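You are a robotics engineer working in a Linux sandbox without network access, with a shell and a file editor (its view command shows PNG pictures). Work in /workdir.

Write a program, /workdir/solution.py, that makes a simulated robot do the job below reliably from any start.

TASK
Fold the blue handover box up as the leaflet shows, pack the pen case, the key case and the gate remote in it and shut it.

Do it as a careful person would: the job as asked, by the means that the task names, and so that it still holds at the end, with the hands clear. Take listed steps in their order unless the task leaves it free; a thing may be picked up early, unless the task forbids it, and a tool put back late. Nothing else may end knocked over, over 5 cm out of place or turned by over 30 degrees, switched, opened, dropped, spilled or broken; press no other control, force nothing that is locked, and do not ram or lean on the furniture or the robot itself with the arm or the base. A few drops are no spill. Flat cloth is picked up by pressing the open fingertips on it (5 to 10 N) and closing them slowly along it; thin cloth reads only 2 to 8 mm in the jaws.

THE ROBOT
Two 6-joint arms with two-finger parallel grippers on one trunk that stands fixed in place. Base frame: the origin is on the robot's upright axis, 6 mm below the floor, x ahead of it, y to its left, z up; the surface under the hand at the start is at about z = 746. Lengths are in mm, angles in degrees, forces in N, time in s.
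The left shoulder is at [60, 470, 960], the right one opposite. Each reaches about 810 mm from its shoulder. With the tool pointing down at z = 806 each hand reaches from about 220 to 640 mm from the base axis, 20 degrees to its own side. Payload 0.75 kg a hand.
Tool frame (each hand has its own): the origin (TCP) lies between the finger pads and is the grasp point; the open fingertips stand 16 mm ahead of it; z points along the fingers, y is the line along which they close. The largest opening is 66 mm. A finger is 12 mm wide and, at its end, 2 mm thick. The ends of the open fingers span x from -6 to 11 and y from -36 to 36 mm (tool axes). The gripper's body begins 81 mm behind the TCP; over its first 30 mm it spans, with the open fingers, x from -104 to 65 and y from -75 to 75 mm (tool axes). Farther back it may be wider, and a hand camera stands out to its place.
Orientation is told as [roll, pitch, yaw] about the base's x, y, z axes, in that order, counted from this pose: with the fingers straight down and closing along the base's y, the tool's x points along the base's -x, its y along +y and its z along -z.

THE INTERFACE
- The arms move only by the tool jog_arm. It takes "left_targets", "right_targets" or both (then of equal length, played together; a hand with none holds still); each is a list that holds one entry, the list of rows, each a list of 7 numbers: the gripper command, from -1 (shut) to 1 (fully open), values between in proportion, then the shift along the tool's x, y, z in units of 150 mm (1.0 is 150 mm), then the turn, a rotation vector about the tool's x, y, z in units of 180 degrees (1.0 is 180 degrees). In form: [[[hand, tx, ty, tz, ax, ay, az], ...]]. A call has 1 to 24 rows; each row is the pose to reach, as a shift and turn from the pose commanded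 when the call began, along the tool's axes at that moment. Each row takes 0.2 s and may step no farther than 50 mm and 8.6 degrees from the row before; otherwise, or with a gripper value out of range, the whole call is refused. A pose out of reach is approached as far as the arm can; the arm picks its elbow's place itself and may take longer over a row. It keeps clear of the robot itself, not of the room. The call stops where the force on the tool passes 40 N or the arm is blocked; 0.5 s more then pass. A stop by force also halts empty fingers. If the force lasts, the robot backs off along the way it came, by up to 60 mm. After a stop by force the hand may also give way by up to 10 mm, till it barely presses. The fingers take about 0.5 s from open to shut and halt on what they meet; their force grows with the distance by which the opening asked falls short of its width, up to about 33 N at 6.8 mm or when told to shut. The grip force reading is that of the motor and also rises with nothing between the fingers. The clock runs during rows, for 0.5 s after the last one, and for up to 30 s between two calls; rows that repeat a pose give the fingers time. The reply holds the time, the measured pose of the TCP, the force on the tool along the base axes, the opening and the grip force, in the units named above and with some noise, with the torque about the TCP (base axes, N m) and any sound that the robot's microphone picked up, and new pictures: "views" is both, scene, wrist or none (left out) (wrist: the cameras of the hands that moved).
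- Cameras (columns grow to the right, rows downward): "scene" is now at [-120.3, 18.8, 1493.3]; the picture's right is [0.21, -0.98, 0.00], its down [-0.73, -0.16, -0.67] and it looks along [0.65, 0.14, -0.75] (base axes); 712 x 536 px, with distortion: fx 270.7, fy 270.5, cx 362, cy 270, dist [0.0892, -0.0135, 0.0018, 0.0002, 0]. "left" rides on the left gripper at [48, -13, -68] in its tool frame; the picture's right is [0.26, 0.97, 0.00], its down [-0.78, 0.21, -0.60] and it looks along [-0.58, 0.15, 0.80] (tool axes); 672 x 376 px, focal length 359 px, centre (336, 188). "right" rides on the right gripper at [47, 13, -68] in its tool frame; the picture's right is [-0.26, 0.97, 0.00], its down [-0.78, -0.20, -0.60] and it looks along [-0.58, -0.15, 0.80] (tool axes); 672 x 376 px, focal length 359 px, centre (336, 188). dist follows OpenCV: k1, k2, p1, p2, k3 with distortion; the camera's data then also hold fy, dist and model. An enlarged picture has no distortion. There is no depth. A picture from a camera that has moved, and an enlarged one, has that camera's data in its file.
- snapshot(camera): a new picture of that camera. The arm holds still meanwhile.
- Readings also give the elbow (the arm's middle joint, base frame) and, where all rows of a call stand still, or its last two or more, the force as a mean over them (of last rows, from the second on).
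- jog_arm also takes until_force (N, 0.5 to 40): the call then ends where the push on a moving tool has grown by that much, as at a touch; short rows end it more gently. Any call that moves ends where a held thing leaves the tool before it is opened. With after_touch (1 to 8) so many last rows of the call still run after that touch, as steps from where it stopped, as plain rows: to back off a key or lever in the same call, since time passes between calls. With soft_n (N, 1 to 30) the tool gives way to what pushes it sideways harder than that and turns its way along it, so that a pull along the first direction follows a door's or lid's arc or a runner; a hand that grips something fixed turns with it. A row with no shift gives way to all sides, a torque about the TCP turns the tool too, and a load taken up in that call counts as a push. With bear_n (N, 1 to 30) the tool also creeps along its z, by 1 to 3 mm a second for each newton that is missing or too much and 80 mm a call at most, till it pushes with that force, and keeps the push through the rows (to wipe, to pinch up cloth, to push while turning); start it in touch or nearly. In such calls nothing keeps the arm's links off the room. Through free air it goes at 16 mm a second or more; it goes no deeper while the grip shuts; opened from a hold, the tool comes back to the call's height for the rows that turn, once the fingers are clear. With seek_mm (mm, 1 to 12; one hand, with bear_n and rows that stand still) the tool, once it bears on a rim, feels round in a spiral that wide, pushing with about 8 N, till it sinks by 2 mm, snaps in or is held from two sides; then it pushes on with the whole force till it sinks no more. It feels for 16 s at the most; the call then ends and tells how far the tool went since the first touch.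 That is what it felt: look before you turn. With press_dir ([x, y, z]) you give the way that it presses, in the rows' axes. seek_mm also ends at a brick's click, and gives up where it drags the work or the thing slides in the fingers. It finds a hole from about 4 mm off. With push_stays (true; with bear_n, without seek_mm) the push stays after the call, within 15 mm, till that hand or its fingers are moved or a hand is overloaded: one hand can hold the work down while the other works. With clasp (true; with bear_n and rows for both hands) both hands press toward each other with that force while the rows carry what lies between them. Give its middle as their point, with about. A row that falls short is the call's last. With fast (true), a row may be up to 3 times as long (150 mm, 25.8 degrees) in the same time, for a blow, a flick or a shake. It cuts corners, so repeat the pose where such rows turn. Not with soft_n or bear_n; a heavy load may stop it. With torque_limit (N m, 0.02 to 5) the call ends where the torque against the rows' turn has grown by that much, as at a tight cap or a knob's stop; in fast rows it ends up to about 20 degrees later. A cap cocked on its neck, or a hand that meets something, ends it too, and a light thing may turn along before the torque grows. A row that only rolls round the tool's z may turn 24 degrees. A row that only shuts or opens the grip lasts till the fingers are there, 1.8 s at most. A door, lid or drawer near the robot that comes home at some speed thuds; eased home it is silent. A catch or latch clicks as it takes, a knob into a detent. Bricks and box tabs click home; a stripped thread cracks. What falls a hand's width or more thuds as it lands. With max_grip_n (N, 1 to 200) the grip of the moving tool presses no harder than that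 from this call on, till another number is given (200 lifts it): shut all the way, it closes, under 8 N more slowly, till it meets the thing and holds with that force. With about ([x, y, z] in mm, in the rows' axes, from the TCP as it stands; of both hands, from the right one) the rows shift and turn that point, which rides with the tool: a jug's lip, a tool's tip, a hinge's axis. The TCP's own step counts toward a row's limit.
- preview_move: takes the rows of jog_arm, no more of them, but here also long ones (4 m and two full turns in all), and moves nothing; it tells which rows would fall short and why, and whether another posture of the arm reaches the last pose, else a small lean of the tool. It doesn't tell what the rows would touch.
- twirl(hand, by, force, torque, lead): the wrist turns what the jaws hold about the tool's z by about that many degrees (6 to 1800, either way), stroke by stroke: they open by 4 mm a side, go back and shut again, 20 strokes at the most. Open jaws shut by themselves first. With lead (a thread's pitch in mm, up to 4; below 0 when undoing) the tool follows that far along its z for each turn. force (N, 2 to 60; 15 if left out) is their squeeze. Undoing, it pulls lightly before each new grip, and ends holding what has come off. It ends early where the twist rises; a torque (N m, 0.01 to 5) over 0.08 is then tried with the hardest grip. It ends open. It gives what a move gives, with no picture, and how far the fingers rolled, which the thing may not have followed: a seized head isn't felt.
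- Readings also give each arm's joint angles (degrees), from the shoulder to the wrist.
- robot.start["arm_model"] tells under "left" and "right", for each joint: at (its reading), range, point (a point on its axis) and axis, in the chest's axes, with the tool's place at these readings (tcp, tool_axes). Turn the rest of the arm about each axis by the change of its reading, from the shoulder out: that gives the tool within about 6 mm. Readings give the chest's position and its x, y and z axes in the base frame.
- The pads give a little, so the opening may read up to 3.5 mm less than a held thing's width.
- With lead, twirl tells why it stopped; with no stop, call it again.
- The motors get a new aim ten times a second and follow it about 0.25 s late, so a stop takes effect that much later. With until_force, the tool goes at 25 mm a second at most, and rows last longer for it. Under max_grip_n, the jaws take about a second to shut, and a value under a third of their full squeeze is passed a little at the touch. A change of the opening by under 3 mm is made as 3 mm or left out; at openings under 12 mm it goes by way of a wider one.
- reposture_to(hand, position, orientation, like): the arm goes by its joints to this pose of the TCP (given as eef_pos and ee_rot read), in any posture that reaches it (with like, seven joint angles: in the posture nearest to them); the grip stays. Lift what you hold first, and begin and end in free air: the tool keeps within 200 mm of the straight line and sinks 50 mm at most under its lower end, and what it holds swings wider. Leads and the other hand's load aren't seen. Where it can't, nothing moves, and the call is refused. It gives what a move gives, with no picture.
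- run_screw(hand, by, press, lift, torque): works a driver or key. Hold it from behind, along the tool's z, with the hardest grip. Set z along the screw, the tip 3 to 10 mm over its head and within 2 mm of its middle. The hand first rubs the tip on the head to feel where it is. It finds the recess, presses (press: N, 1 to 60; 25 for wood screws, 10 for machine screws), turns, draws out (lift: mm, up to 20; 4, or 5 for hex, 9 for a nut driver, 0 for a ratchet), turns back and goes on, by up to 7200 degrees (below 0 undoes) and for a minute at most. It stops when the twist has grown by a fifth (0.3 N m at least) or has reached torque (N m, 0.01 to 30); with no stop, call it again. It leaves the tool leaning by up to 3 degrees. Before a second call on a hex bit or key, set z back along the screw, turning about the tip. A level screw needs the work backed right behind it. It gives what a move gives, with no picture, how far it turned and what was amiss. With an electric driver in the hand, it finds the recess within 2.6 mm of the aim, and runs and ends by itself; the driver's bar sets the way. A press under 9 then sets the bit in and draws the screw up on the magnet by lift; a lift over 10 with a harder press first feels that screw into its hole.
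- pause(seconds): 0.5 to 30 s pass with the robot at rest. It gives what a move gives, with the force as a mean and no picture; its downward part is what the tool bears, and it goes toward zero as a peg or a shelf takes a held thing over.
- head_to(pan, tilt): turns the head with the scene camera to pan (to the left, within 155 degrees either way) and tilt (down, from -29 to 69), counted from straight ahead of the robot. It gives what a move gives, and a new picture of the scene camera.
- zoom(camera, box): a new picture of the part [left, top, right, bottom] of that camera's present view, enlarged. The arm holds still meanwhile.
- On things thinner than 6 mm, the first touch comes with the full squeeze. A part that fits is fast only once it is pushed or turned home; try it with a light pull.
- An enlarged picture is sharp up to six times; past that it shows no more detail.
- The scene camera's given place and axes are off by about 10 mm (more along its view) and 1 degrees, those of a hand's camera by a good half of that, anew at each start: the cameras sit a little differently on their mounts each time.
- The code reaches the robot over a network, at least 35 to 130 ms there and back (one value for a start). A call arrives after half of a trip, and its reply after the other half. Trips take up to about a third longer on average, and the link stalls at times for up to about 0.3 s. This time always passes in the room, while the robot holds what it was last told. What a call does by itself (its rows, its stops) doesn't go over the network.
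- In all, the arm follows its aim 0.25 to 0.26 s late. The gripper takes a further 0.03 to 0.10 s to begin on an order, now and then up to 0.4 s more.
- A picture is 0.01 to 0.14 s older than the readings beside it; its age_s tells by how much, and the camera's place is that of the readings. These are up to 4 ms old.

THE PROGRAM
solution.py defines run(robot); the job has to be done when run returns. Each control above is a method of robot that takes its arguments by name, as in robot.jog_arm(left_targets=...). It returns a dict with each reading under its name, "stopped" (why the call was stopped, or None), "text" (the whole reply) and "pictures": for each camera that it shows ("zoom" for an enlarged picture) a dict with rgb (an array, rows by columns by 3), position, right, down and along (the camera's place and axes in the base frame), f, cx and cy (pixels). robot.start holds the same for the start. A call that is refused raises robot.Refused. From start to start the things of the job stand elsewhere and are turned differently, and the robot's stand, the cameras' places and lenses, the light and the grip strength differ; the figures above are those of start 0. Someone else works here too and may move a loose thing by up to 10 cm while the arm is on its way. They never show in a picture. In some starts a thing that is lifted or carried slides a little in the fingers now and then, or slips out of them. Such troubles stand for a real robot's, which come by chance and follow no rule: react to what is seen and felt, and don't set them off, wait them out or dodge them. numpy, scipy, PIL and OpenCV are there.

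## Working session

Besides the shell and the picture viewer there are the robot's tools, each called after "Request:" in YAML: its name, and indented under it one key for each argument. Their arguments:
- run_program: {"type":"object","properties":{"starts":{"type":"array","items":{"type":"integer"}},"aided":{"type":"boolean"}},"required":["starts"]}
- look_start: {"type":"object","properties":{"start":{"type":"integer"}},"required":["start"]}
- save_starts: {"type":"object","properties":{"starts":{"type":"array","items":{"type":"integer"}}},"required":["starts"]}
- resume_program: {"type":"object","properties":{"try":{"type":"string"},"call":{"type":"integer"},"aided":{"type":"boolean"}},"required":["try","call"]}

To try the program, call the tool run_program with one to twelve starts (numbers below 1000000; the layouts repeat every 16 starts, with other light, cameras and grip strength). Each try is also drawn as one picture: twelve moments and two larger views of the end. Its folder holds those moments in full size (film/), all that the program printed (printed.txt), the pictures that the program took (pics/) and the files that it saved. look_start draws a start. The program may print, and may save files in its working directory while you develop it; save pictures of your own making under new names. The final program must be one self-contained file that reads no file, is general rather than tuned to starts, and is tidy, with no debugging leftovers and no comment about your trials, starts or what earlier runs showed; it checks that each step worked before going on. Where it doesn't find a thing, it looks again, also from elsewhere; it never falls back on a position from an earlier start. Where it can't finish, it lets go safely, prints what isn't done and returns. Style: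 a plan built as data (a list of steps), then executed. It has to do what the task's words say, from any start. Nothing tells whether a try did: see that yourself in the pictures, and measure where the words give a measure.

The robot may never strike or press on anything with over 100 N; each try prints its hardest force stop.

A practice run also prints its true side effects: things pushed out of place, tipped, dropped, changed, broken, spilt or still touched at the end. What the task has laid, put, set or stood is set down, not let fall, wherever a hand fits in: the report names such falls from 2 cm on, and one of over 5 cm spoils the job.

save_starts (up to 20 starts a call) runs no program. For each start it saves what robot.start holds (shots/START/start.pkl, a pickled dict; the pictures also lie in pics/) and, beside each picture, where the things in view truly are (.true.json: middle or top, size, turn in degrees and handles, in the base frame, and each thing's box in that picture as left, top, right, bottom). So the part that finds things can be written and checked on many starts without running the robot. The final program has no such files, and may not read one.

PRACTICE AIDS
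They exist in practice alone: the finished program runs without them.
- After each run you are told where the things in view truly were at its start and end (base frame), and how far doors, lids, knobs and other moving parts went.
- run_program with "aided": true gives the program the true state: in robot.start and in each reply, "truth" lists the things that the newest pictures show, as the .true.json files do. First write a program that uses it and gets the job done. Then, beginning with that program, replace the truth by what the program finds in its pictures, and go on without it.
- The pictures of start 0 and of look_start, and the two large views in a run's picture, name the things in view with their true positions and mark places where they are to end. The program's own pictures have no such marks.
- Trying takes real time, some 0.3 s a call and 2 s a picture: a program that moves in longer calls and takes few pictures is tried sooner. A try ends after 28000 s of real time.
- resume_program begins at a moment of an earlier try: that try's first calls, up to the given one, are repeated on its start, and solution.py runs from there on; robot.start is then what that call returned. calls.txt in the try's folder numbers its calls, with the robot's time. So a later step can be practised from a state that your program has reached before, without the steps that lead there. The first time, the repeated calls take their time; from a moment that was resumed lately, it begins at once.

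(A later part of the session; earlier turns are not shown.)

```bash
cd /workdir && cat src/a_geom.py src/b_arm.py
```

```text
import itertools
import re

import cv2
import numpy as np
from scipy.ndimage import binary_fill_holes, grey_erosion
from scipy.optimize import least_squares
from scipy.spatial import ConvexHull
from scipy.spatial.transform import Rotation

# ---------------------------------------------------------------- poses

X, Y, Z = np.eye(3)
TOOL_DOWN = np.diag([-1.0, 1.0, -1.0])


def vec(*values):
    return np.array(values, float)


def norm(v):
    return float(np.linalg.norm(v))


def unit(v):
    v = np.asarray(v, float)
    return v / (np.linalg.norm(v, axis=-1, keepdims=True) + 1e-12)


def sin(degrees):
    return np.sin(np.radians(degrees))


def cos(degrees):
    return np.cos(np.radians(degrees))


def wrap(degrees, period=360.0):
    return (degrees + period / 2) % period - period / 2


def heading(v):
    return float(np.degrees(np.arctan2(v[1], v[0])))


def spin(rotvec):
    """Rotation matrix of a rotation vector in degrees."""
    return cv2.Rodrigues(np.radians(np.asarray(rotvec, float)))[0]


def rotvec_of(R):
    return Rotation.from_matrix(R[:3, :3]).as_rotvec(degrees=True)


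def pose(R=np.eye(3), p=(0, 0, 0)):
    T = np.eye(4)
    T[:3, :3], T[:3, 3] = R, p
    return T


def shift(p):
    return pose(p=p)


def inverse(T):
    return pose(T[:3, :3].T, -T[:3, :3].T @ T[:3, 3])


def apply(T, points):
    """Points moved by a pose, or by each of a stack of poses."""
    if T.ndim > 2:
        return points @ T[..., :3, :3].swapaxes(-1, -2) + T[..., None, :3, 3]
    return np.asarray(points, float) @ T[:3, :3].T + T[:3, 3]


def about(point, axis, degrees):
    """Turn about the line through point along axis."""
    R = spin(np.asarray(axis, float) * degrees)
    return pose(R, point - R @ point)


def small_pose(v):
    """Pose from a shift in mm and a rotation vector in degrees."""
    return pose(spin(v[3:]), v[:3])


def pose_vector(T):
    return np.concatenate([T[:3, 3], rotvec_of(T)])


def blend(A, B, share):
    return A @ small_pose(pose_vector(inverse(A) @ B) * share)


def tool_axes(along, closing):
    """Tool orientation with the fingers along one direction and the jaws closing along another."""
    z = unit(along)
    y = unit(closing - z * np.dot(closing, z))
    return np.stack([np.cross(y, z), y, z], axis=1)


def squared(axes):
    """The rotation matrix nearest to rounded axes."""
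    u, _, v = np.linalg.svd(axes)
    return u @ v


def sections(*slices):
    """Corners of a convex solid that is given as slices of (z, x range, y range)."""
    return np.array([(x, y, z) for z, xs, ys in slices for x in xs for y in ys], float)


def block(xs, ys, zs):
    return sections(*[(z, xs, ys) for z in zs])


def rounded(corners, radius):
    """Points on the solid grown by radius."""
    return (np.asarray(corners)[:, None] + radius * unit(block(*[(-1, 0, 1)] * 3))).reshape(-1, 3)


def planes_of(corners):
    return np.unique(ConvexHull(corners).equations.round(4), axis=0)


def outside(planes, points):
    """About how far each point lies outside the convex solid with these faces."""
    return np.tensordot(planes, np.insert(points, 3, 1, axis=-1), (1, -1)).max(0)


def level(T):
    return pose(spin(Z * heading(T[:3, 0])), T[:3, 3])


# ---------------------------------------------------------------- arms

class Trouble(Exception):
    """A step did not work."""


OPEN = 66.0
TIP = vec(4.7, 0.0, 16.0)
JOINT_LOW = vec(-170, -100, 24, -170, 12, -170)
JOINT_HIGH = vec(170, 67, 170, 170, 122, 170)
# A joint rests short of its command by these weights of [weight, way, way * |load|], in degrees.
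LAG_GUESS = np.array([[0, 0.15, 0], [-0.155, 0.25, 0.08], [-0.13, 0.15, 0.13],
                      [-0.3, 0.15, 0], [-0.3, 0.25, 0], [0, 0.2, 0]])
LAG_DOUBT = np.array([[0.01, 0.03, 0.01], [0.04, 0.1, 0.03], [0.05, 0.1, 0.04],
                      [0.2, 0.04, 0.05], [0.2, 0.04, 0.05], [0.01, 0.04, 0.01]])
# Degrees by which each joint gives under one newton metre.
GIVE = vec(0.95, 0.216, 0.22, 3.0, 0.7, 3.0)
# The robot stops at a force reading of 40 N, which includes the joints' friction.
FORCE_CEILING = 32.0


def fingertip(finger, opening):
    """End of one finger's pad (finger is +1 or -1, or 0 for the middle) in the tool frame."""
    return TIP + Y * finger * opening / 2


def tool_at(point, R, finger=0, opening=0.0):
    """Tool pose with orientation R that puts a fingertip at point."""
    return pose(R, point - R @ fingertip(finger, opening))


# A finger, with y counted from its pad; then the rail, the body and the cameras of a hand.
FINGER = sections((16, (-0.25, 9.73), (0.03, 1.72)), (-16, (-11.58, 16.12), (3.07, 15.6)),
                  (-46, (-23, 23), (6, 23)), (-72, (-23, 23), (8.5, 26)))
BODY = [sections((-72, (-22, 22), (-75, 75)), (-100, (-22, 22), (-75, 75))),
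        sections((-90, (-40, 40), (-40, 40)), (-230, (-40, 40), (-40, 40))),
        sections((-100, (-106, -30), (-23, 23)), (-145, (-106, -30), (-23, 23))),
        sections((-64, (40, 69), (-26, 0)), (-92, (40, 69), (-26, 0)))]
FINGER_PLANES, BODY_PLANES = planes_of(FINGER), [planes_of(part) for part in BODY]


class Goal:
    """A tool pose and opening, and the force that one of the fingertips is to exert there."""

    def __init__(self, T, opening, force=(0, 0, 0), finger=0):
        self.T, self.opening = T, opening
        self.wrench = np.concatenate([force, np.cross(T[:3, :3] @ fingertip(finger, opening), force)])


class Arm:
    """One arm: its kinematics, the errors of its readings, and the lag of its soft joints."""

    def __init__(self, robot, side):
        self.robot, self.side, self.partner = robot, side, None
        model = robot.start["arm_model"][side]
        points = np.array(model["point"]) + robot.start["chest position"]
        self.shoulder = points[1]
        upper = points[3] - points[1]
        self.upper = norm(upper)
        self.crook = heading(vec(upper[2], upper @ unit(np.cross(model["axis"][1], Z)))) - model["at"][1]
        self.fore = norm(points[5] - points[3])
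        self.hand = norm(np.subtract(model["tcp"], model["point"][5]))
        self.offsets, self.base = np.zeros(6), np.zeros(3)
        self.reply = robot.start
        self.command = pose(squared(np.transpose(model["tool_axes"])), np.add(model["tcp"], robot.start["chest position"]))
        self.mount = inverse(self.command) @ camera_pose(robot.start["pictures"][side])
        self.signs = np.sign((self.links(self.angles(self.command))[1] * np.delete(model["axis"], 2, axis=0)).sum(1))
        self.aim = self.joints()
        self.way, self.lead, self.trim, self.wrench = np.zeros((4, 6))
        self.grip, self.astray, self.clicks = OPEN, True, 0
        self.lag = LAG_GUESS.copy()
        self.lag_cov = np.array([np.diag(d ** 2) for d in LAG_DOUBT])

    def links(self, q):
        """Points and axes of the joints, and the tool pose, as the motors reckon them."""
        turn = spin(Z * q[0])
        elbow = self.shoulder + turn @ spin(Y * (q[1] + self.crook)) @ Z * self.upper
        fore = turn @ spin(Y * (q[1] + q[2])) @ spin(Z * q[3])
        wrist = elbow + fore[:, 2] * self.fore
        R = fore @ spin(Y * q[4]) @ spin(Z * q[5])
        points = np.array([self.shoulder, self.shoulder, elbow, wrist, wrist, wrist])
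        axes = np.array([Z, turn[:, 1], turn[:, 1], fore[:, 2], fore[:, 1], R[:, 2]])
        return points, axes, pose(R, wrist + R[:, 2] * self.hand)

    def angles(self, T):
        """Inverse of links, for a pose or a stack of poses."""
        reach = T[..., :3, 3] - T[..., :3, 2] * self.hand - self.shoulder
        waist, out, up = np.arctan2(reach[..., 1], reach[..., 0]), np.hypot(reach[..., 0], reach[..., 1]), reach[..., 2]
        bend = np.arccos(np.clip((out ** 2 + up ** 2 - self.upper ** 2 - self.fore ** 2) / (2 * self.upper * self.fore), -1, 1))
        lean = np.arctan2(out, up) - np.arctan2(self.fore * np.sin(bend), self.upper + self.fore * np.cos(bend))
        xy = (T[..., 0, :3] + 1j * T[..., 1, :3]) * np.exp(-1j * waist)[..., None]
        zx = (T[..., 2, :3] + 1j * xy.real) * np.exp(-1j * (lean + bend))[..., None]
        x, y, z = zx.imag, xy.imag, zx.real
        wrist = np.arctan2(y[..., 2], x[..., 2]), np.arccos(np.clip(z[..., 2], -1, 1)), np.arctan2(z[..., 1], -z[..., 0])
        return np.degrees(np.stack([waist, lean, bend, *wrist], axis=-1)) + self.crook * vec(0, -1, 1, 0, 0, 0)

    def load(self, q):
        """Rough torque of the arm's own weight on each joint, in N m."""
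        points, axes, T = self.links(q)
        weights = [(1, 7.8, 0.3 * points[1] + 0.7 * points[2]), (2, 7.2, 0.38 * points[2] + 0.62 * points[3]),
                   (5, 7.2, apply(T, (-8, 0, -108)))]
        torque = np.zeros(6)
        for last, newtons, centre in weights:
            torque[:last + 1] += (np.cross(centre - points, -Z * newtons) * axes).sum(1)[:last + 1] / 1000
        return torque

    def joints(self):
        """The joint readings, made finer by the reading of the tool's place."""
        q = self.signs * np.delete(self.reply[self.side + "_joint angles"], 2)
        points, axes, T = self.links(q)
        J = np.radians(np.cross(axes, T[:3, 3] - points))
        return q + J @ np.linalg.solve(J.T @ J + 6 * np.eye(3), self.reply[self.side + "_eef_pos"] - T[:3, 3])

    def reposture(self, T):
        """Go to a pose by the joints; afterwards the commanded pose is known exactly."""
        turn = Rotation.from_matrix(T[:3, :3] @ TOOL_DOWN).as_euler("xyz", degrees=True)
        like = np.insert(self.signs * self.angles(T), 2, 0)
        self.hear(self.robot.reposture_to(hand=self.side, position=T[:3, 3].tolist(), orientation=turn.tolist(), like=like.tolist()))
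        self.command, self.aim = T, self.joints()
        self.way, self.trim, self.wrench = np.zeros((3, 6))
        self.lead, self.astray = self.angles(T) - self.aim, False

    def true_pose(self, q):
        return shift(self.base) @ self.links(q + self.offsets)[2]

    def solve(self, T):
        return self.angles(shift(-self.base) @ T) - self.offsets

    def margin(self, T):
        """Degrees by which the joints stay inside their range at this pose, or at each of a stack of poses."""
        q = self.solve(T)
        return np.minimum(q - JOINT_LOW, JOINT_HIGH - q).min(-1)

    def clearance(self, points, T, opening=None):
        """How far the hand stays from these points at this pose; without an opening, the fingers do not count."""
        local = apply(inverse(T), points) * (1, np.sign(self.shoulder[1]), 1)
        gaps = [outside(planes, local) for planes in BODY_PLANES]
        if opening is not None:
            gaps.append(outside(FINGER_PLANES, np.column_stack([local[:, 0], np.abs(local[:, 1]) - opening / 2, local[:, 2]])))
        return np.min(gaps, initial=99.0)

    def hand_parts(self, T, opening):
        """Corners of the convex parts of the hand at this pose, the two fingers first."""
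        fingers = [(FINGER + Y * opening / 2) * (1, finger, 1) for finger in (1, -1)]
        return [apply(T, part * (1, np.sign(self.shoulder[1]), 1)) for part in fingers + BODY]

    def solids(self):
        """Corners of the convex parts of the hand and the arm as they stand."""
        joints = self.links(self.joints() + self.offsets)[0] + self.base
        return self.hand_parts(self.tool, self.opening) + [rounded(joints[1:3], 42), rounded(joints[2:4], 42)]

    @property
    def tool(self):
        return self.true_pose(self.joints())

    @property
    def target(self):
        return self.true_pose(self.aim)

    @property
    def opening(self):
        return self.reply[self.side + "_opening"]

    @property
    def force(self):
        return np.array(self.reply[self.side + "_contact_force"])

    def tip(self, finger=0):
        return apply(self.tool, fingertip(finger, self.opening))

    def lag_terms(self, q, effort=0.0):
        weight = self.load(q)
        return np.stack([weight, self.way, self.way * np.abs(weight - effort)], axis=1)

    def learn_lag(self):
        """Refine the lag model from where a move through free air came to rest."""
        q = self.joints()
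        terms, lags = self.lag_terms(q), self.angles(self.command) - q
        for j in np.flatnonzero(np.abs(self.way) > 0.99):
            gain = self.lag_cov[j] @ terms[j] / (terms[j] @ self.lag_cov[j] @ terms[j] + 0.12 ** 2)
            self.lag[j] += gain * np.clip(lags[j] - self.lag[j] @ terms[j], -0.6, 0.6)
            self.lag_cov[j] -= np.outer(gain, terms[j] @ self.lag_cov[j])

    def steps_along(self, goals, pace, turn):
        """Joint angles, opening and wrench, row by row, along straight lines through goals."""
        steps, T, grip, wrench = [], self.target, self.grip, self.wrench
        for goal in goals:
            if self.margin(goal.T) < min(-5, self.margin(T) - 1):
                raise Trouble(f"the {self.side} arm cannot reach its next pose")
            move = pose_vector(inverse(T) @ goal.T)
            count = max(1, int(np.ceil(max(norm(move[:3]) / pace, norm(move[3:]) / turn))))
            for share in np.arange(1, count + 1) / count:
                steps.append((self.solve(blend(T, goal.T, share)), grip + (goal.opening - grip) * share,
                              wrench + (goal.wrench - wrench) * share))
            T, grip, wrench = goal.T, goal.opening, goal.wrench
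        return steps

    def advance(self, step):
        """Move the commanded pose on by a row, ahead of the joints by their lag and give. Returns the lead still owed."""
        q, self.grip, self.wrench = step
        self.way, self.aim = np.clip(self.way + (q - self.aim) / 0.08, -1, 1), q
        points, axes, T = self.links(q)
        levers = np.hstack([np.cross(axes, T[:3, 3] - points), axes]) / 1000
        effort = levers @ self.wrench
        lags = self.lag * self.lag_terms(q, effort)
        friction = lags[:, 1:].sum(1)
        felt = np.linalg.lstsq(levers, friction / GIVE, rcond=0.01)[0][:3]
        share = max([0.0] + [s for s in np.linspace(0, 1, 11) if norm(self.wrench[:3] + s * felt) < FORCE_CEILING])
        lead = lags[:, 0] + share * friction + GIVE * effort + self.trim
        self.lead = self.lead + (lead - self.lead) / max(1.0, np.abs(lead - self.lead).max() / 0.8)
        self.command = self.links(q + self.lead)[2]
        return np.abs(lead - self.lead).max()

    def recover(self):
        """After a stop, reckon the commanded pose from the force on the tool."""
        self.aim, self.astray = self.joints(), True
        self.way, self.trim, self.wrench = np.zeros((3, 6))
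        points, axes, T = self.links(self.aim)
        effort = -np.cross(axes, T[:3, 3] - points) @ self.force / 1000 - axes @ self.reply[self.side + "_torque"]
        self.lead = (self.lag[:, 0] * self.load(self.aim) + GIVE * effort) * (1, 1, 1, 0, 0, 0)
        self.command = self.links(self.aim + self.lead)[2]

    def resume(self):
        """Take up again the push that a stop of the other arm has cancelled."""
        step = self.aim, self.grip, self.wrench
        self.recover()
        if step[2].any():
            self.play([step] * 2)

    def hear(self, reply):
        self.reply = self.partner.reply = reply
        self.clicks += str(reply.get("heard")).count("click")

    def hold(self, seconds):
        self.hear(self.robot.pause(seconds=seconds))

    def play(self, steps, **options):
        """Run steps. A stop is trouble, unless something has merely left the jaws."""
        steps = list(steps)
        while steps:
            rows, sent, origin = [], [], inverse(self.command)
            length = 24 if len(steps) > 32 or len(steps) < 23 else len(steps) - 9
            while steps and len(rows) < length:
                sent.append(steps[0])
                if self.advance(steps[0]) < 0.01 or len(steps) > 1:
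                    steps.pop(0)
                move = pose_vector(origin @ self.command)
                rows.append([float(np.clip(2 * self.grip / OPEN - 1, -1, 1)), *(move[:3] / 150).tolist(), *(move[3:] / 180).tolist()])
            self.hear(self.robot.jog_arm(**{self.side + "_targets": [rows]}, **options))
            servo_log(self, options)  #DEV
            if self.reply["stopped"] or re.search("commanded pose|out of reach", self.reply["text"]):
                slip = re.search(r"row (\d+).*left the tool", self.reply["text"])
                self.recover()
                if not slip:
                    self.partner.recover()
                    raise Trouble(f"the {self.side} arm was stopped")
                self.partner.resume()
                steps = sent[min(int(slip[1]), len(sent)) - 1:] + steps

    def follow(self, goals, pace=8.0, turn=4.0, **options):
        self.play(self.steps_along(goals, pace, turn), **options)

    def move(self, T, opening=None, pace=8.0, turn=4.0, **options):
        self.follow([Goal(T, self.grip if opening is None else opening)], pace, turn, **options)

    def jaws(self, opening, rows=2, **options):
        self.play([(self.aim, opening, self.wrench)] * rows, **options)

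    def raised(self, T, height):
        """The pose lifted till the whole hand is at this height or more, and eased where the arm cannot reach that."""
        q = self.solve(T)
        T = shift(Z * max(0.0, height - np.vstack(self.hand_parts(T, OPEN))[:, 2].min())) @ T
        while self.solve(T)[2] < JOINT_LOW[2]:
            T = shift(-3 * unit((T[:3, 3] - T[:3, 2] * self.hand - self.shoulder) * (1, 1, 0))) @ T
        return self.true_pose(np.clip(q + wrap(self.solve(T) - q), JOINT_LOW - 2, JOINT_HIGH + 2))

    def route(self, goal, height, count):
        """Poses from above where the hand is to above goal, with the joints turning evenly."""
        ends = [self.solve(self.raised(T, height)) for T in (self.target, goal)]
        return [self.raised(self.true_pose(q), height) for q in np.linspace(*ends, count + 1)]

    def swing(self, goal, opening, height):
        """Go to goal through free air, with the whole hand at this height or more on the way."""
        if self.margin(goal) < -5:
            raise Trouble(f"the {self.side} arm cannot reach its next pose")
        self.trim, self.wrench = np.zeros((2, 6))
        if self.astray or np.abs(self.aim - self.joints()).max() > 40:
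            self.move(self.raised(self.target, height + 10), pace=15)
            self.reposture(self.links(self.aim)[2])
        fine = self.route(goal, height, 20)
        moves = [pose_vector(inverse(a) @ b) for a, b in zip(fine, fine[1:])]
        count = 1 + int(20 * max(max(norm(m[:3]) / 36, norm(m[3:]) / 6.5) for m in moves))
        steps = self.steps_along([Goal(fine[0], self.grip)], 25, 6)
        steps += [(self.solve(T), grip, self.wrench)
                  for T, grip in zip(self.route(goal, height, count), np.linspace(self.grip, opening, count + 1))][1:]
        count = 2 + int(norm(pose_vector(inverse(goal) @ fine[-1]) * (1, 1, 1, 5, 5, 5)) / 16)
        steps += [(self.solve(blend(fine[-1], goal, sin(90 * share))), opening, self.wrench) for share in np.arange(1, count + 1) / count]
        self.play(steps + steps[-1:])
        self.learn_lag()

    def unload(self):
        """Take the push off the fingertips where they are, so that nothing jerks when they leave."""
        here = self.tool
        self.follow([Goal(here, self.grip, Z * self.wrench[2] * share) for share in (0.8, 0.8, 0.3, 0.3, 0, 0)])

    def withdraw(self, distance, opening=None):
        """Draw the hand back along its fingers."""
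        self.move(self.raised(self.target @ shift(-Z * distance), 0), opening, pace=12)

    def settle(self, within=1.5, tries=4):
        """Lean on the command till the tool is within so many millimetres of its target."""
        for _ in range(tries):
            miss = pose_vector(inverse(self.target) @ self.tool)
            print('   settle', self.side, miss) if VERBOSE else 0  #DEV
            if norm(miss[:3]) < within and norm(miss[3:]) < within / 2:
                return
            short = self.aim - self.joints()
            against = short * self.way < -0.08
            self.way = np.where(against, np.sign(short) * 0.5, self.way)
            self.trim = self.trim + np.where(against, 0, np.clip(short, -2, 2))
            self.jaws(self.grip, rows=1)
```

```bash
cd /workdir && cat src/c_box.py src/e_cell.py
```

```text
# ---------------------------------------------------------------- the box
# Box frame: origin in the middle of the floor panel, y toward the lid, z up.

CARD = 3.0
SIDE_X, WALL_Y, EAR_Y, WING_X = 94.0, 79.0, 75.5, 89.7
SIDE_H, WALL_H, TOP_W, INNER_H, LID_L, WING_H, FLAP_H = 50.8, 51.5, 6.7, 48.6, 147.9, 42.8, 42.8


def mirrored(half):
    return half + [(-x, y) for x, y in reversed(half)]


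def blank_panels():
    """name: (parent, a point on the crease, the crease's axis, outline), all on the flat blank."""
    panels = {
        "floor": (None, None, None, mirrored([(94, -79), (94, 79)])),
        "front": ("floor", (0, -79), -X, mirrored([(95.7, -130.5), (95.7, -79)])),
        "top": ("front", (0, -130.5), -X, mirrored([(90.8, -137.2), (91, -130.5)])),
        "inner": ("top", (0, -137.2), -X, mirrored([(33.8, -185.8), (36.2, -188.8), (67.3, -188.8),
                                                    (69.4, -185.8), (88.2, -185.8), (90.8, -137.2)])),
        "back": ("floor", (0, 79), X, mirrored([(94.3, 79), (94.3, 130.5)])),
        "lid": ("back", (0, 130.5), X, mirrored([(90, 130.5), (90, 278.4)])),
        "flap": ("lid", (0, 278.4), X, mirrored([(84.9, 278.4), (73.2, 321.2)])),
    }
    for s in (-1, 1):
        def outline(*points):
            return [(s * x, y) for x, y in points][::s]

        panels["side", s] = ("floor", (s * SIDE_X, 0), -s * Y, outline((94, -75.7), (144.8, -75.7), (144.8, 75.7), (94, 75.7)))
        panels["front ear", s] = (("side", s), (0, -EAR_Y), -X,
                                  outline((97, -75.5), (97, -135.5), (133, -135.5), (142.9, -115.3), (142.9, -75.5)))
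        panels["back ear", s] = (("side", s), (0, EAR_Y), X,
                                 outline((142.9, 75.5), (142.9, 114.2), (133, 134), (97, 134), (97, 75.5)))
        panels["wing", s] = ("lid", (s * WING_X, 0), -s * Y,
                             outline((90, 136.6), (98, 138.4), (106.2, 143.8), (114.5, 152.6), (122.9, 165.1),
                                     (132.5, 183.3), (132.5, 254.9), (90, 271.6)))
    return panels


PANELS = blank_panels()
NAMES = list(PANELS)
OUTLINES = [np.array(p[3], np.float32) for p in PANELS.values()]
SLOTS = [np.array([(s * 33.5, -74.9), (s * 33.5, -70.3), (s * 70, -70.3), (s * 70, -74.9)][::s], np.float32) for s in (-1, 1)]


def panel_map():
    """Which panel lies at each half millimetre of the flat blank (-1 for none)."""
    chart = np.full((1200, 800), -1, np.int32)
    for index, outline in list(enumerate(OUTLINES)) + [(-1, slot) for slot in SLOTS]:
        cv2.fillPoly(chart, [np.round((outline + 200) * 2).astype(np.int32)], index)
    return chart


PANEL_MAP = panel_map()


def panel_at(points):
    cells = np.clip(np.round((points[..., :2] + 200) * 2), 0, (799, 1199)).astype(int)
    return PANEL_MAP[cells[..., 1], cells[..., 0]]


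def edge_samples():
    """Samples along the outlines: panel, whether the card is cut there, place, and outward direction."""
    samples = []
    for index, outline in list(enumerate(OUTLINES)) + [(0, slot) for slot in SLOTS]:
        for a, b in zip(outline, np.roll(outline, -1, axis=0)):
            count = int(norm(b - a) / 3)
            out = unit(vec(b[1] - a[1], a[0] - b[0]))
            for share in (np.arange(count) + 0.5) / max(count, 1):
                point = a + (b - a) * share
                samples.append((index, panel_at(point + out) < 0, *point, 0, *out, 0))
    samples = np.array(samples)
    return samples[:, 0].astype(int), samples[:, 1] > 0, samples[:, 2:5], samples[:, 5:]


EDGE_PANEL, EDGE_CUT, EDGE_POINT, EDGE_OUT = edge_samples()


def face_points(outline):
    """Points all over a panel, its rim included."""
    rim = [np.linspace(a, b, 2 + int(norm(b - a) / 3)) for a, b in zip(outline, np.roll(outline, -1, axis=0))]
    grid = np.mgrid[-150:150:4, -190:324:4].reshape(2, -1).T.astype(float)
    inside = grid[[cv2.pointPolygonTest(outline, tuple(point), False) > 0 for point in grid]]
    return np.pad(np.vstack(rim + [inside]), ((0, 0), (0, 1)))


FACE_POINTS = [face_points(outline) for outline in OUTLINES]


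def carried_by(name):
    """Indices of the panels that move with this panel's crease."""
    return [NAMES.index(name)] + [i for child in NAMES if PANELS[child][0] == name for i in carried_by(child)]


class Box:
    """Pose of the box and the angles of its creases."""

    def __init__(self, T, folds=None):
        self.T = T
        self.folds = dict(folds or dict.fromkeys(NAMES[1:], 0.0))

    def folded(self, changes):
        return Box(self.T, {**self.folds, **changes})

    def at(self, x, y, z):
        return apply(self.T, (x, y, z))

    def frames(self):
        """For each panel, the pose that takes flat blank coordinates to the room."""
        frames = {"floor": self.T}
        for name in NAMES[1:]:
            parent, point, axis, _ = PANELS[name]
            frames[name] = frames[parent] @ about(vec(*point, 0), axis, self.folds[name])
        return frames

    def crease(self, name, along=0.0):
        """Frame at a crease, in the box's frame: on the parent panel's inner face, x toward that panel, y along the crease."""
        parent, point, axis, _ = PANELS[name]
        flat = pose(np.stack([np.cross(axis, Z), axis, Z], axis=1), vec(*point, CARD / 2) + np.abs(axis) * along)
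        return inverse(self.T) @ self.frames()[parent] @ flat

    def solids(self):
        """Corners of each panel in the box's frame."""
        frames = Box(np.eye(4), self.folds).frames().values()
        return [apply(T, np.pad(outline, ((0, 0), (0, 1)))) for T, outline in zip(frames, OUTLINES)]

    def rim(self):
        """Points along the cut edges, in the box's frame."""
        frames = np.array(list(Box(np.eye(4), self.folds).frames().values()))[EDGE_PANEL]
        return apply(frames, EDGE_POINT[:, None])[EDGE_CUT, 0]

    def points(self, without=()):
        """Points all over the card, but for the panels with these indices."""
        return np.vstack([apply(T, FACE_POINTS[index]) for index, T in enumerate(self.frames().values()) if index not in without])

    def raised_points(self, without=()):
        """Points all over the card that stands up from the table."""
        points = self.points(without)
        return points[points[:, 2] > self.T[2, 3] + 2.5]

    def cast(self, eye, rays):
        """First panel that each ray from eye meets (-1 for none), and how many ray lengths away."""
        panel, depth = np.full(len(rays), -1), np.full(len(rays), np.inf)
        for index, T in enumerate(self.frames().values()):
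            origin, way = apply(inverse(T), eye), rays @ T[:3, :3]
            along = (np.sign(origin[2]) * CARD / 2 - origin[2]) / (way[:, 2] + 1e-9)
            hit = (along > 0) & (along < depth) & (panel_at(origin + way * along[:, None]) == index)
            panel[hit], depth[hit] = index, along[hit]
        return panel, depth


# ---------------------------------------------------------------- the work place

TABLE_GUESS = 742.0
MAT = block((-210, 210), (-210, 210), (0,))
TABLE_ROUND_MAT = block((-232, 400), (-480, 480), (-50, 50))
TRAY_FLOOR = 5.0
TRAY_RIM = [block(xs, ys, (TRAY_FLOOR, 10)) for s in (-1, 1) for xs, ys in (((84 * s, 90 * s), (-105, 105)), ((-90, 90), (99 * s, 105 * s)))]
# What the hands and the box keep clear of. The robot's own plate is given from between its shoulders.
LOADED_TRAY = sections((-50, (-90, 90), (-105, 105)), (10, (-90, 90), (-105, 105)), (25, (-80, 80), (-80, 80)))
LEAFLET_STAND = sections((-50, (-25, 300), (-320, 320)), (275, (95, 300), (-320, 320)))
ROBOT_PLATE = block((-400, 122), (-700, 700), (-185, -110))


class Cell:
    """The robot, and what it knows of the things on the table."""

    def __init__(self, robot):
        self.robot = robot
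        self.arms = self.left, self.right = Arm(robot, "left"), Arm(robot, "right")
        self.left.partner, self.right.partner = self.right, self.left
        self.head = robot.start["pictures"]["scene"]
        self.head_pose = camera_pose(self.head)
        self.table = TABLE_GUESS
        self.box = Box(shift((425, 100, TABLE_GUESS)))
        self.table_top = self.tray = self.hold = None
        self.obstacles, self.white = {}, {}

    def head_view(self, picture):
        view = View(picture, self.head_pose)
        view.hide(self.left.solids() + self.right.solids())
        return view

    def overview(self):
        return self.head_view(self.robot.snapshot(camera="scene")["pictures"]["scene"])

    def close_up(self, points):
        """Enlarged picture from the head that holds all these points."""
        pixels = View(self.head, self.head_pose).project(points)
        size = self.head["rgb"].shape[1::-1]
        corners = np.clip([pixels.min(0) - 7, pixels.max(0) + 8], 0, size)
        return self.head_view(self.robot.zoom(camera="scene", box=[int(v) for v in corners.ravel()])["pictures"]["zoom"])

    def hand_view(self, arm):
        return View(self.robot.snapshot(camera=arm.side)["pictures"][arm.side], arm.tool @ arm.mount)

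    def table_colour(self, views):
        """Colour of the bare table in these pictures of one camera."""
        around = np.vstack([view.from_above(view.rgb, self.box.T[:3, 3] - (150, 500, 0), (200, 70), 5) for view in views]).reshape(-1, 3)
        return np.median(around[(np.ptp(around, axis=1) < 0.33 * around.max(1)) & (around.max(1) > 80)], axis=0)

    def free_arms(self):
        return [arm for arm in self.arms if not self.hold or arm is not self.hold.arm]

    def room(self, points):
        """How far these points, or each set in a stack of them, stay from the things round the box."""
        return np.min([np.full(points.shape[:-2], 99.0)] + [outside(planes, points).min(-1) for planes in self.obstacles.values()], axis=0)

    def go(self, arm, goal, opening, least=30):
        """Swing an arm to goal, as low as the box and the things round it allow, but this far above the table."""
        card = self.box.raised_points()[::3]

        def gap(height):
            return min(min(arm.clearance(card, T, OPEN) - 12, self.room(np.vstack(arm.hand_parts(T, OPEN))))
                       for T in arm.route(goal, height, 16))

        arm.swing(goal, opening, max(self.table + np.arange(least, 300, 25), key=lambda height: min(8, gap(height)) - height / 50))

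    def park(self, *arms):
        """Take arms up and to their own sides, out of the head's view."""
        for arm in arms:
            rest = pose(TOOL_DOWN, arm.shoulder + vec(250, np.sign(arm.shoulder[1]) * 60, 110))
            if norm((rest - arm.target)[:3, 3]) > 60:
                self.go(arm, rest, OPEN, 70)

    def sight_blank(self):
        """Pose of the flat blank as the head sees it."""
        T = find_box(self.overview(), self.box, 600)
        if T is None:
            raise Trouble("the flat blank is not in view")
        view = self.close_up(apply(T, EDGE_POINT))
        view.T = inverse(T) @ self.head_pose
        if fit_camera(view) is None:
            raise Trouble("the blank's outline does not fit")
        return self.head_pose @ inverse(view.T)

    def box_view(self, loose):
        spread = self.box.folded({name: angles[0] for name, angles in loose.items()})
        return self.close_up(apply(self.box.T, np.vstack(self.box.solids() + spread.solids())))

    def look(self, loose=None):
        """Bring the model of the box up to date: as things are, then with the hands away, then searching all round."""
        loose = loose or {}
        for attempt in range(3):
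            if attempt:
                self.park(*self.free_arms())
            if attempt == 2:
                found = find_box(self.overview(), self.box, 300)
                self.box.T = self.box.T if found is None else found
            view = self.box_view(loose)
            box = track(view, self.box, loose)
            seen = Edges(view, box).agree(110) and all(Edges(view, box, carried_by(name)).agree(12) for name in loose)
            looked(self, view, box, loose, seen)  #DEV
            if seen:
                self.box = box
                return
        raise Trouble("the box does not look as it should")

    def angle(self, name, low, high):
        """Look, and tell the angle of a crease that may be anywhere in this range."""
        self.look({name: (low, high)})
        return self.box.folds[name]

    def check_box(self):
        """Make sure that the box still lies where it did."""
        view = self.box_view({})
        box = track(view, self.box, {})
        edges, moved = Edges(view, box), norm(pose_vector(inverse(self.box.T) @ box.T))
        looked(self, view, box, None, edges.agree(0) and moved < 3)  #DEV
        if len(edges.points) > 110 and (moved > 3 or not edges.agree(0)):
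            raise Trouble("the box was moved")


def find_the_blank(cell):
    """Find the flat blank, and take the table's height and the head's tilt from it."""
    cell.park(*cell.arms)
    for pan, tilt in ((8, 48), (30, 48), (-15, 48)):
        cell.head = cell.robot.head_to(pan=pan, tilt=tilt)["pictures"]["scene"]
        cell.head_pose = camera_pose(cell.head)
        try:
            T = cell.sight_blank()
        except Trouble:
            continue
        cell.box = Box(level(T))
        cell.head_pose = cell.box.T @ inverse(T) @ cell.head_pose
        cell.table = T[2, 3] - CARD / 2
        return
    raise Trouble("the flat blank was not found")


def map_the_table(cell):
    """Find the mat under the box, the foot of the leaflet's stand behind it, and the tray."""
    cell.park(*cell.free_arms())
    centre = cell.box.at(0, 0, -CARD / 2)
    view = cell.close_up(block((210, 800), (-480, 620), (cell.table,)))
    cell.white["scene"] = cell.table_colour([view])
    hue, saturation, brightness = view.colours(cell.white["scene"])
    brown = (hue > 21) & (hue < 50) & (saturation > 0.25)
    pale = ~brown & (view.card < 0.3) & (brightness > 0.65)
    mat_score, mat = outline_fit(view, 1.0 * brown - pale, [MAT], centre, 220, 5.0, range(-50, 40, 2), 20)
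    tray_score, tray = outline_fit(view, 2.0 * brown - 1, TRAY_RIM, mat[:3, 3], 560, 3.0, range(0, 180, 3), 6)
    print('map', round(mat_score, 2), mat[:2, 3], round(heading(mat[:, 0])), round(tray_score, 2), tray[:2, 3], round(heading(tray[:, 0])))  #DEV
    if mat_score < 0.1 or tray_score < 0.3:
        raise Trouble("the mat or the tray was not found")
    grid = np.insert(np.mgrid[60:232:4, -192:193:4].T, 2, 0, axis=2)
    covered = np.maximum(view.sample(pale.astype(np.float32), view.project(apply(mat, grid)), 0), grid[..., 0] > 210)
    beyond = grid[cv2.morphologyEx(covered, cv2.MORPH_OPEN, np.ones((3, 3))) > 0.5]
    foot, turn = max(((beyond @ spin(Z * turn)[:, 0]).min(), turn) for turn in range(-15, 16))
    print('stand', foot, turn)  #DEV
    chest = shift(np.mean([arm.shoulder + arm.base for arm in cell.arms], axis=0))
    cell.tray, cell.table_top = tray, planes_of(apply(mat, TABLE_ROUND_MAT))
    cell.obstacles = {"tray": planes_of(apply(tray, LOADED_TRAY)), "plate": planes_of(apply(chest, ROBOT_PLATE)),
                      "stand": planes_of(apply(mat @ pose(spin(Z * turn)) @ shift(X * foot), LEAFLET_STAND))}


def survey_poses(cell, arm):
    """Varied tool poses from which the hand camera sees the blank."""
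    centre = cell.box.at(0, 40, 0)
    out = unit((centre - arm.shoulder) * (1, 1, 0))
    across = np.cross(Z, out)
    poses = []
    for lean, cant, yaw, distance in ((0, 0, 0, 380), (20, 20, 60, 330), (50, -15, 130, 340), (20, -20, 90, 300),
                                      (-10, 15, 10, 290), (15, -15, -60, 380), (35, 15, -110, 300)):
        for extra in range(0, 60, 5):
            R = spin(-across * (lean + extra * 0.4)) @ spin(out * cant) @ spin(Z * (heading(out) + yaw)) @ TOOL_DOWN
            sight = R @ unit(arm.mount[:3, 2] - 0.15 * arm.mount[:3, 1])
            T = pose(R, centre - out * extra * 2 - sight * (distance + 3 * extra) - R @ arm.mount[:3, 3])
            T[2, 3] = max(T[2, 3], cell.table + 130, 990 if T[0, 3] < 280 else 0)
            if arm.margin(T) > 8 and cell.room(np.vstack(arm.hand_parts(T, OPEN))) > 40:
                poses.append(T)
                break
    return poses


def calibrate(cell, side):
    """Find the arm's joint offsets and camera mount from pictures of the flat blank."""
    arm = getattr(cell, side)
    shots = []
    cell.look()
    for T in survey_poses(cell, arm):
        cell.go(arm, T, OPEN, 90)
        shots.append((arm.joints(), cell.hand_view(arm)))
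    cell.park(arm)
    cell.check_box()
    cell.white[side] = cell.table_colour([view for _, view in shots])
    arm.mount = mount = fit_mount([view for _, view in shots], arm.mount)
    for _ in range(2):
        fits = []
        for q, view in shots:
            view.T = inverse(cell.box.T) @ arm.true_pose(q) @ arm.mount
            weight = fit_camera(view)
            if weight is not None:
                fits.append((q, cell.box.T @ view.T, weight))

        def misfit(x):
            arm.offsets, arm.base, arm.mount = x[:6], x[6:9], about(TIP, x[9:], 1) @ mount
            return np.concatenate([x / np.repeat((2.5, 15, 0.2), (6, 3, 3))] + [
                weight @ pose_vector(inverse(T) @ arm.true_pose(q) @ arm.mount) for q, T, weight in fits])

        misses = misfit(least_squares(misfit, np.zeros(12), loss="soft_l1").x)[12:]
    print('calib', side, len(shots), len(fits), arm.offsets, arm.base, np.abs(misses).reshape(-1, 6).max(1))  #DEV
    if len(fits) < 4 or np.median(np.abs(misses)) > 2:
        raise Trouble(f"the {side} hand's pictures of the blank do not agree")
```

```bash
cd /workdir && cat src/f_stroke.py
```

```text
# ---------------------------------------------------------------- strokes and holds

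MOST_STRAIN = 20.0


class Stance:
    """A way to hold the hand in a frame: the jaws close along its x, and the hand leans along its y by pitch.

    A key is (x, z, roll, opening, press, push): where the inner fingertip is, how far the hand is rolled over
    toward x, the jaws' opening, and the forces down and along x, which may be left out."""

    def __init__(self, frame, pitch=0.0, inner=1, twist=0.0):
        self.frame, self.pitch, self.inner, self.twist = frame, pitch, inner, twist

    def moved(self, T):
        return Stance(T @ self.frame, self.pitch, self.inner, self.twist)

    def pose(self, x, z, roll, opening, *forces):
        R = spin(Y * roll) @ spin(X * self.pitch * (1 + self.twist * roll / 45)) @ tool_axes(-Z, X * self.inner)
        low_corner = 5 * R[:, 0] * np.sign(self.pitch) * self.inner
        return self.frame @ tool_at(vec(x, 0, z + 1.7 * max(0.0, sin(roll))) + low_corner, R, self.inner, opening)

    def path(self, *keys, spacing=3.01):
        """Goals from the first key through the others, close enough to follow in straight lines."""
        keys, goals = [np.pad(key, (0, 6 - len(key))) for key in keys], []
        for a, b in zip(keys, keys[1:]):
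            for key in np.linspace(a, b, 2 + int(np.abs(b - a).max() / spacing))[1:]:
                goals.append(Goal(self.pose(*key), key[3], self.frame[:3, :3] @ vec(key[5], 0, -key[4]), self.inner))
        return goals

    def tip(self, arm):
        return apply(inverse(self.frame), arm.tip(self.inner))

    def roll(self, arm):
        closing = self.frame[:3, :3].T @ arm.tool[:3, 1] * self.inner
        return heading(vec(closing[0], -closing[2]))


def astride(angle, reach, opening):
    """Key with the jaws astride a panel that stands at this angle, and their tips this far from its crease."""
    return -reach * cos(angle) + opening / 2 * sin(angle), reach * sin(angle) + opening / 2 * cos(angle) - CARD / 2, angle - 90, opening


def shortfall(margin):
    return np.maximum(0, 10 - margin) ** 2 / 10


class Stroke:
    """A hand's motion through keys at the box, and the stances in which it may be made.

    The first frame and pitch are preferred, and so is a distance from the shoulder within radii.
    The hand comes in along its fingers from back millimetres off."""

    def __init__(self, cell, arm, frames, keys, pitches=(0,), inners=(1, -1), twists=(0,), radii=(0, 999), back=0):
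        self.cell, self.arm, self.keys, self.radii, self.back = cell, arm, keys, radii, shift(-Z * back)
        self.stances = [Stance(*choice) for choice in itertools.product(frames, pitches, inners, twists)]
        self.poses = np.array([[way.pose(*keys[0]) @ self.back] + [way.pose(*key) for key in keys] for way in self.stances])
        outline = np.vstack([part[:8] for part in arm.hand_parts(np.eye(4), keys[0][3])])
        self.corners = apply(self.poses[:, [0, len(keys) // 2, -1]], outline).reshape(len(self.stances), -1, 3)
        self.bias = np.array([abs(way.pitch - pitches[0]) / 40 + norm((way.frame - frames[0])[:3, 3]) / 25 for way in self.stances])
        # A stretched arm meters forces badly.
        self.elbow_share = 0.3 if max(map(len, keys)) > 4 else 0.7

    def strains(self, places):
        """How awkward each stance is with the box at each of these places."""
        poses = places[:, None, None] @ self.poses
        q = self.arm.solve(poses)
        margin = np.minimum((q - JOINT_LOW) * (1, 1, 1, 1, 2, 1), JOINT_HIGH - q).min((2, 3))
        margin = np.minimum(margin, self.elbow_share * (q[..., 2].min(2) - JOINT_LOW[2]))
        radius = np.hypot(*(poses[:, :, 1, :2, 3] - self.arm.shoulder[:2]).T).T
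        strain = self.bias + shortfall(margin) + ((radius - np.clip(radius, *self.radii)) / 25) ** 2
        strain += 100 * (np.abs(np.diff(q, axis=2)) > 120).any((2, 3))
        place, way = np.nonzero(strain < MOST_STRAIN)
        strain[place, way] += shortfall(self.cell.room(apply(places[place], self.corners[way])) - 5)
        return strain

    def easiest(self):
        strains = self.strains(self.cell.box.T[None])[0]
        if strains.min() > MOST_STRAIN:
            raise Trouble(f"the {self.arm.side} hand cannot get at the box")
        return np.argmin(strains + 0.002 * np.abs(self.arm.solve(self.cell.box.T @ self.poses[:, 0]) - self.arm.aim).sum(1))

    def begin(self, way=None):
        """Bring the hand to the first key, and return its stance in the room."""
        way = self.easiest() if way is None else way
        stance = self.stances[way].moved(self.cell.box.T)
        print('  stroke', self.arm.side, stance.pitch, stance.inner, stance.twist, self.strains(self.cell.box.T[None])[0, way].round(1))  #DEV
        approach(self.cell, self.arm, stance.pose(*self.keys[0]), self.keys[0][3], self.back)
        return stance


def approach(cell, arm, T, opening, back=np.eye(4)):
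    """Bring a hand to a pose at the box; after a long way, see first that the box is still there."""
    if arm.astray or norm(pose_vector(inverse(T) @ arm.target)) > 25:
        cell.go(arm, arm.raised(T @ back, cell.table + 62), opening)
        if not cell.hold:
            cell.check_box()
    arm.move(T, opening)
    arm.settle()


class Hold:
    """A hand's hold on the box: a grip on a wall, or shut fingertips pressed on the floor."""

    def __init__(self, stroke, way=None):
        self.cell, self.arm, self.stroke, self.opening = stroke.cell, stroke.arm, stroke, stroke.keys[0][3]
        self.way = stroke.easiest() if way is None else way
        self.arm.follow(stroke.begin(self.way).path(*stroke.keys))
        self.cell.hold, self.down = self, self.arm.target
        if self.opening:
            clamp(self.arm)

    def carry(self, places):
        grip = inverse(self.cell.box.T) @ self.down
        self.down = places[-1] @ grip
        if self.opening:
            goals = [Goal(shift(Z * 4) @ T @ grip, 0) for T in places] + [Goal(self.down, 0)]
        else:
            goals = [Goal(T @ grip, 0, 2 * unit((T - last)[:3, 3]) - 10 * Z) for last, T in zip(places, places[1:])]
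        self.arm.follow(goals)
        self.arm.settle(3)
        self.cell.box.T = places[-1]

    def lift(self, height, tilt):
        self.arm.move(shift(Z * height) @ about(self.arm.tip(), self.cell.box.T[:3, 0], tilt) @ self.down, pace=5, turn=1)

    def press(self, force):
        self.arm.follow([Goal(self.down, 0, force)] * 3, pace=4, turn=1)

    def release(self):
        self.cell.hold = None
        self.arm.unload()
        if self.opening:
            self.arm.jaws(self.opening, 3)
            self.arm.withdraw(60)
        else:
            self.arm.follow([Goal(shift(Z * height) @ self.arm.target, 0) for height in (2, 5, 10, 65)])


def clamp(arm):
    arm.jaws(0, 4, max_grip_n=200)
    note(CELL[0], 'clamp', arm)  #DEV
    if not 1 < arm.opening < 12:
        raise Trouble(f"the {arm.side} hand missed the card")


def floor_press(cell, roll=0):
    keys = [(44, 8, roll, 0), (44, 2, roll, 0), (44, 0, roll, 0), (44, 0, roll, 0, 10)]
    return Stroke(cell, cell.left, [cell.box.crease("back", 5)], keys, (0, -15, 15))


def side_grip(cell):
    angle = cell.box.folds["side", -1]
    if angle < 60:
        return floor_press(cell)
    return Stroke(cell, cell.left, [cell.box.crease(("side", -1), -10)], [astride(angle, 72, 36), astride(angle, 23, 36)], (-20, -8, -32, -42))


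def front_grip(cell):
    return Stroke(cell, cell.right, [cell.box.crease("front", -10)], [(17.5, 62, 0, 28), (17.5, 14, 0, 28)], (-30, -20, -40, -48), (1,))


# Places of the box are searched on a grid of x, y and yaw; a step of it counts as much as this strain.
GRID_STEP = vec(15, 15, 10)
STEP_COST = 0.15 * np.linalg.norm(np.mgrid[-1:2, -1:2, -1:2], axis=0)


def places_around(T, turns):
    """Grid of poses with this one in its middle."""
    x, y, yaw = (np.mgrid[-13:14, -20:21, -turns:turns + 1].T * GRID_STEP).T
    places = np.zeros(x.shape + (4, 4)) + [T @ pose(spin(Z * turn)) for turn in yaw[0, 0]]
    places[..., :2, 3] += np.stack([x, y], axis=-1)
    return places


def travel_costs(passable):
    """Cost of the cheapest way from the middle of a grid to each of its cells."""
    costs = np.full(passable.shape, np.inf)
    costs.flat[costs.size // 2] = 0 if passable.flat[costs.size // 2] else np.inf
    while True:
        spread = np.where(passable, grey_erosion(costs, structure=-STEP_COST, mode="nearest"), np.inf)
        if (spread == costs).all():
            return costs
        costs = spread


def cheapest_way(costs, end):
    """The cells from the middle of a grid to this one."""
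    padded, cells = np.pad(costs, 1, constant_values=np.inf), [end]
    while costs[cells[0]] > 0:
        around = padded[tuple(slice(i, i + 3) for i in cells[0])] + 0.99 * STEP_COST
        cells.insert(0, tuple(np.add(cells[0], np.unravel_index(around.argmin(), around.shape)) - 1))
    return tuple(np.transpose(cells))


def plan_move(cell, grip, strokes, bound):
    """The grip's stance and the places along the way to where strain and travel add up to least, if that is under bound."""
    grid = places_around(cell.box.T, 20 if grip.keys[0][3] else 0)
    places, middle = grid.reshape(-1, 4, 4), grid[..., 0, 0].size // 2
    overhang = outside(cell.table_top, apply(places, cell.box.solids()[0])).max(1)
    chosen = np.flatnonzero(overhang <= max(0, overhang[middle]))
    room = np.full(len(places), -99.0)
    room[chosen] = cell.room(apply(places[chosen], cell.box.rim()[::9]))
    chosen = np.flatnonzero(room >= min(12, room[middle] - 1))
    gripping = np.full((len(places), len(grip.stances)), np.inf)
    gripping[chosen] = grip.strains(places[chosen])
    ways = [cell.hold.way] if cell.hold else range(len(grip.stances))
    costs = [travel_costs(gripping[:, way].reshape(grid.shape[:3]) < max(8, min(MOST_STRAIN, gripping[middle, way] + 1))) for way in ways]
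    totals = np.array([cost.ravel() + gripping[:, way] + gripping[middle, way] / 2 for way, cost in zip(ways, costs)]) + shortfall(room - 10)
    order, best = np.argsort(totals.min(0)), None
    for chosen in np.array_split(order, len(order) // 400):
        sums = totals[:, chosen].min(0)
        if sums[0] >= bound:
            break
        sums += sum(stroke.strains(places[chosen]).min(1) for stroke in strokes)
        if sums.min() < bound:
            bound, best = sums.min(), chosen[sums.argmin()]
    if best is None:
        return None, []
    index = totals[:, best].argmin()
    print('  plan', round(bound, 1), places[best][:2, 3].round(), round(heading(places[best][:, 0])), [round(float(s.strains(places[[best]]).min()), 1) for s in (grip, *strokes)])  #DEV
    return ways[index], grid[cheapest_way(costs[index], np.unravel_index(best, grid.shape[:3]))]


def hold_for(cell, grip, *strokes):
    """Take hold of the box by this grip, and bring it to where these strokes come easily."""
    way, places = plan_move(cell, cell.hold.stroke if cell.hold else grip, strokes, 3 * MOST_STRAIN)
    hold = cell.hold or Hold(grip, way)
    if len(places) > 1:
        hold.carry(places)
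    cell.look()
    return hold


def place_for(cell, grip, *strokes, bearable=1.0):
    """Leave the box lying free where these strokes come easily. Returns whether a hand had to be laid on it."""
    strain = sum(stroke.strains(cell.box.T[None]).min() for stroke in strokes)
    if strain > bearable:
        way, places = plan_move(cell, cell.hold.stroke if cell.hold else grip, strokes, strain - bearable * (not cell.hold))
        if len(places) > 1:
            (cell.hold or Hold(grip, way)).carry(places)
    if not cell.hold:
        return False
    cell.hold.release()
    cell.look()
    return True
```

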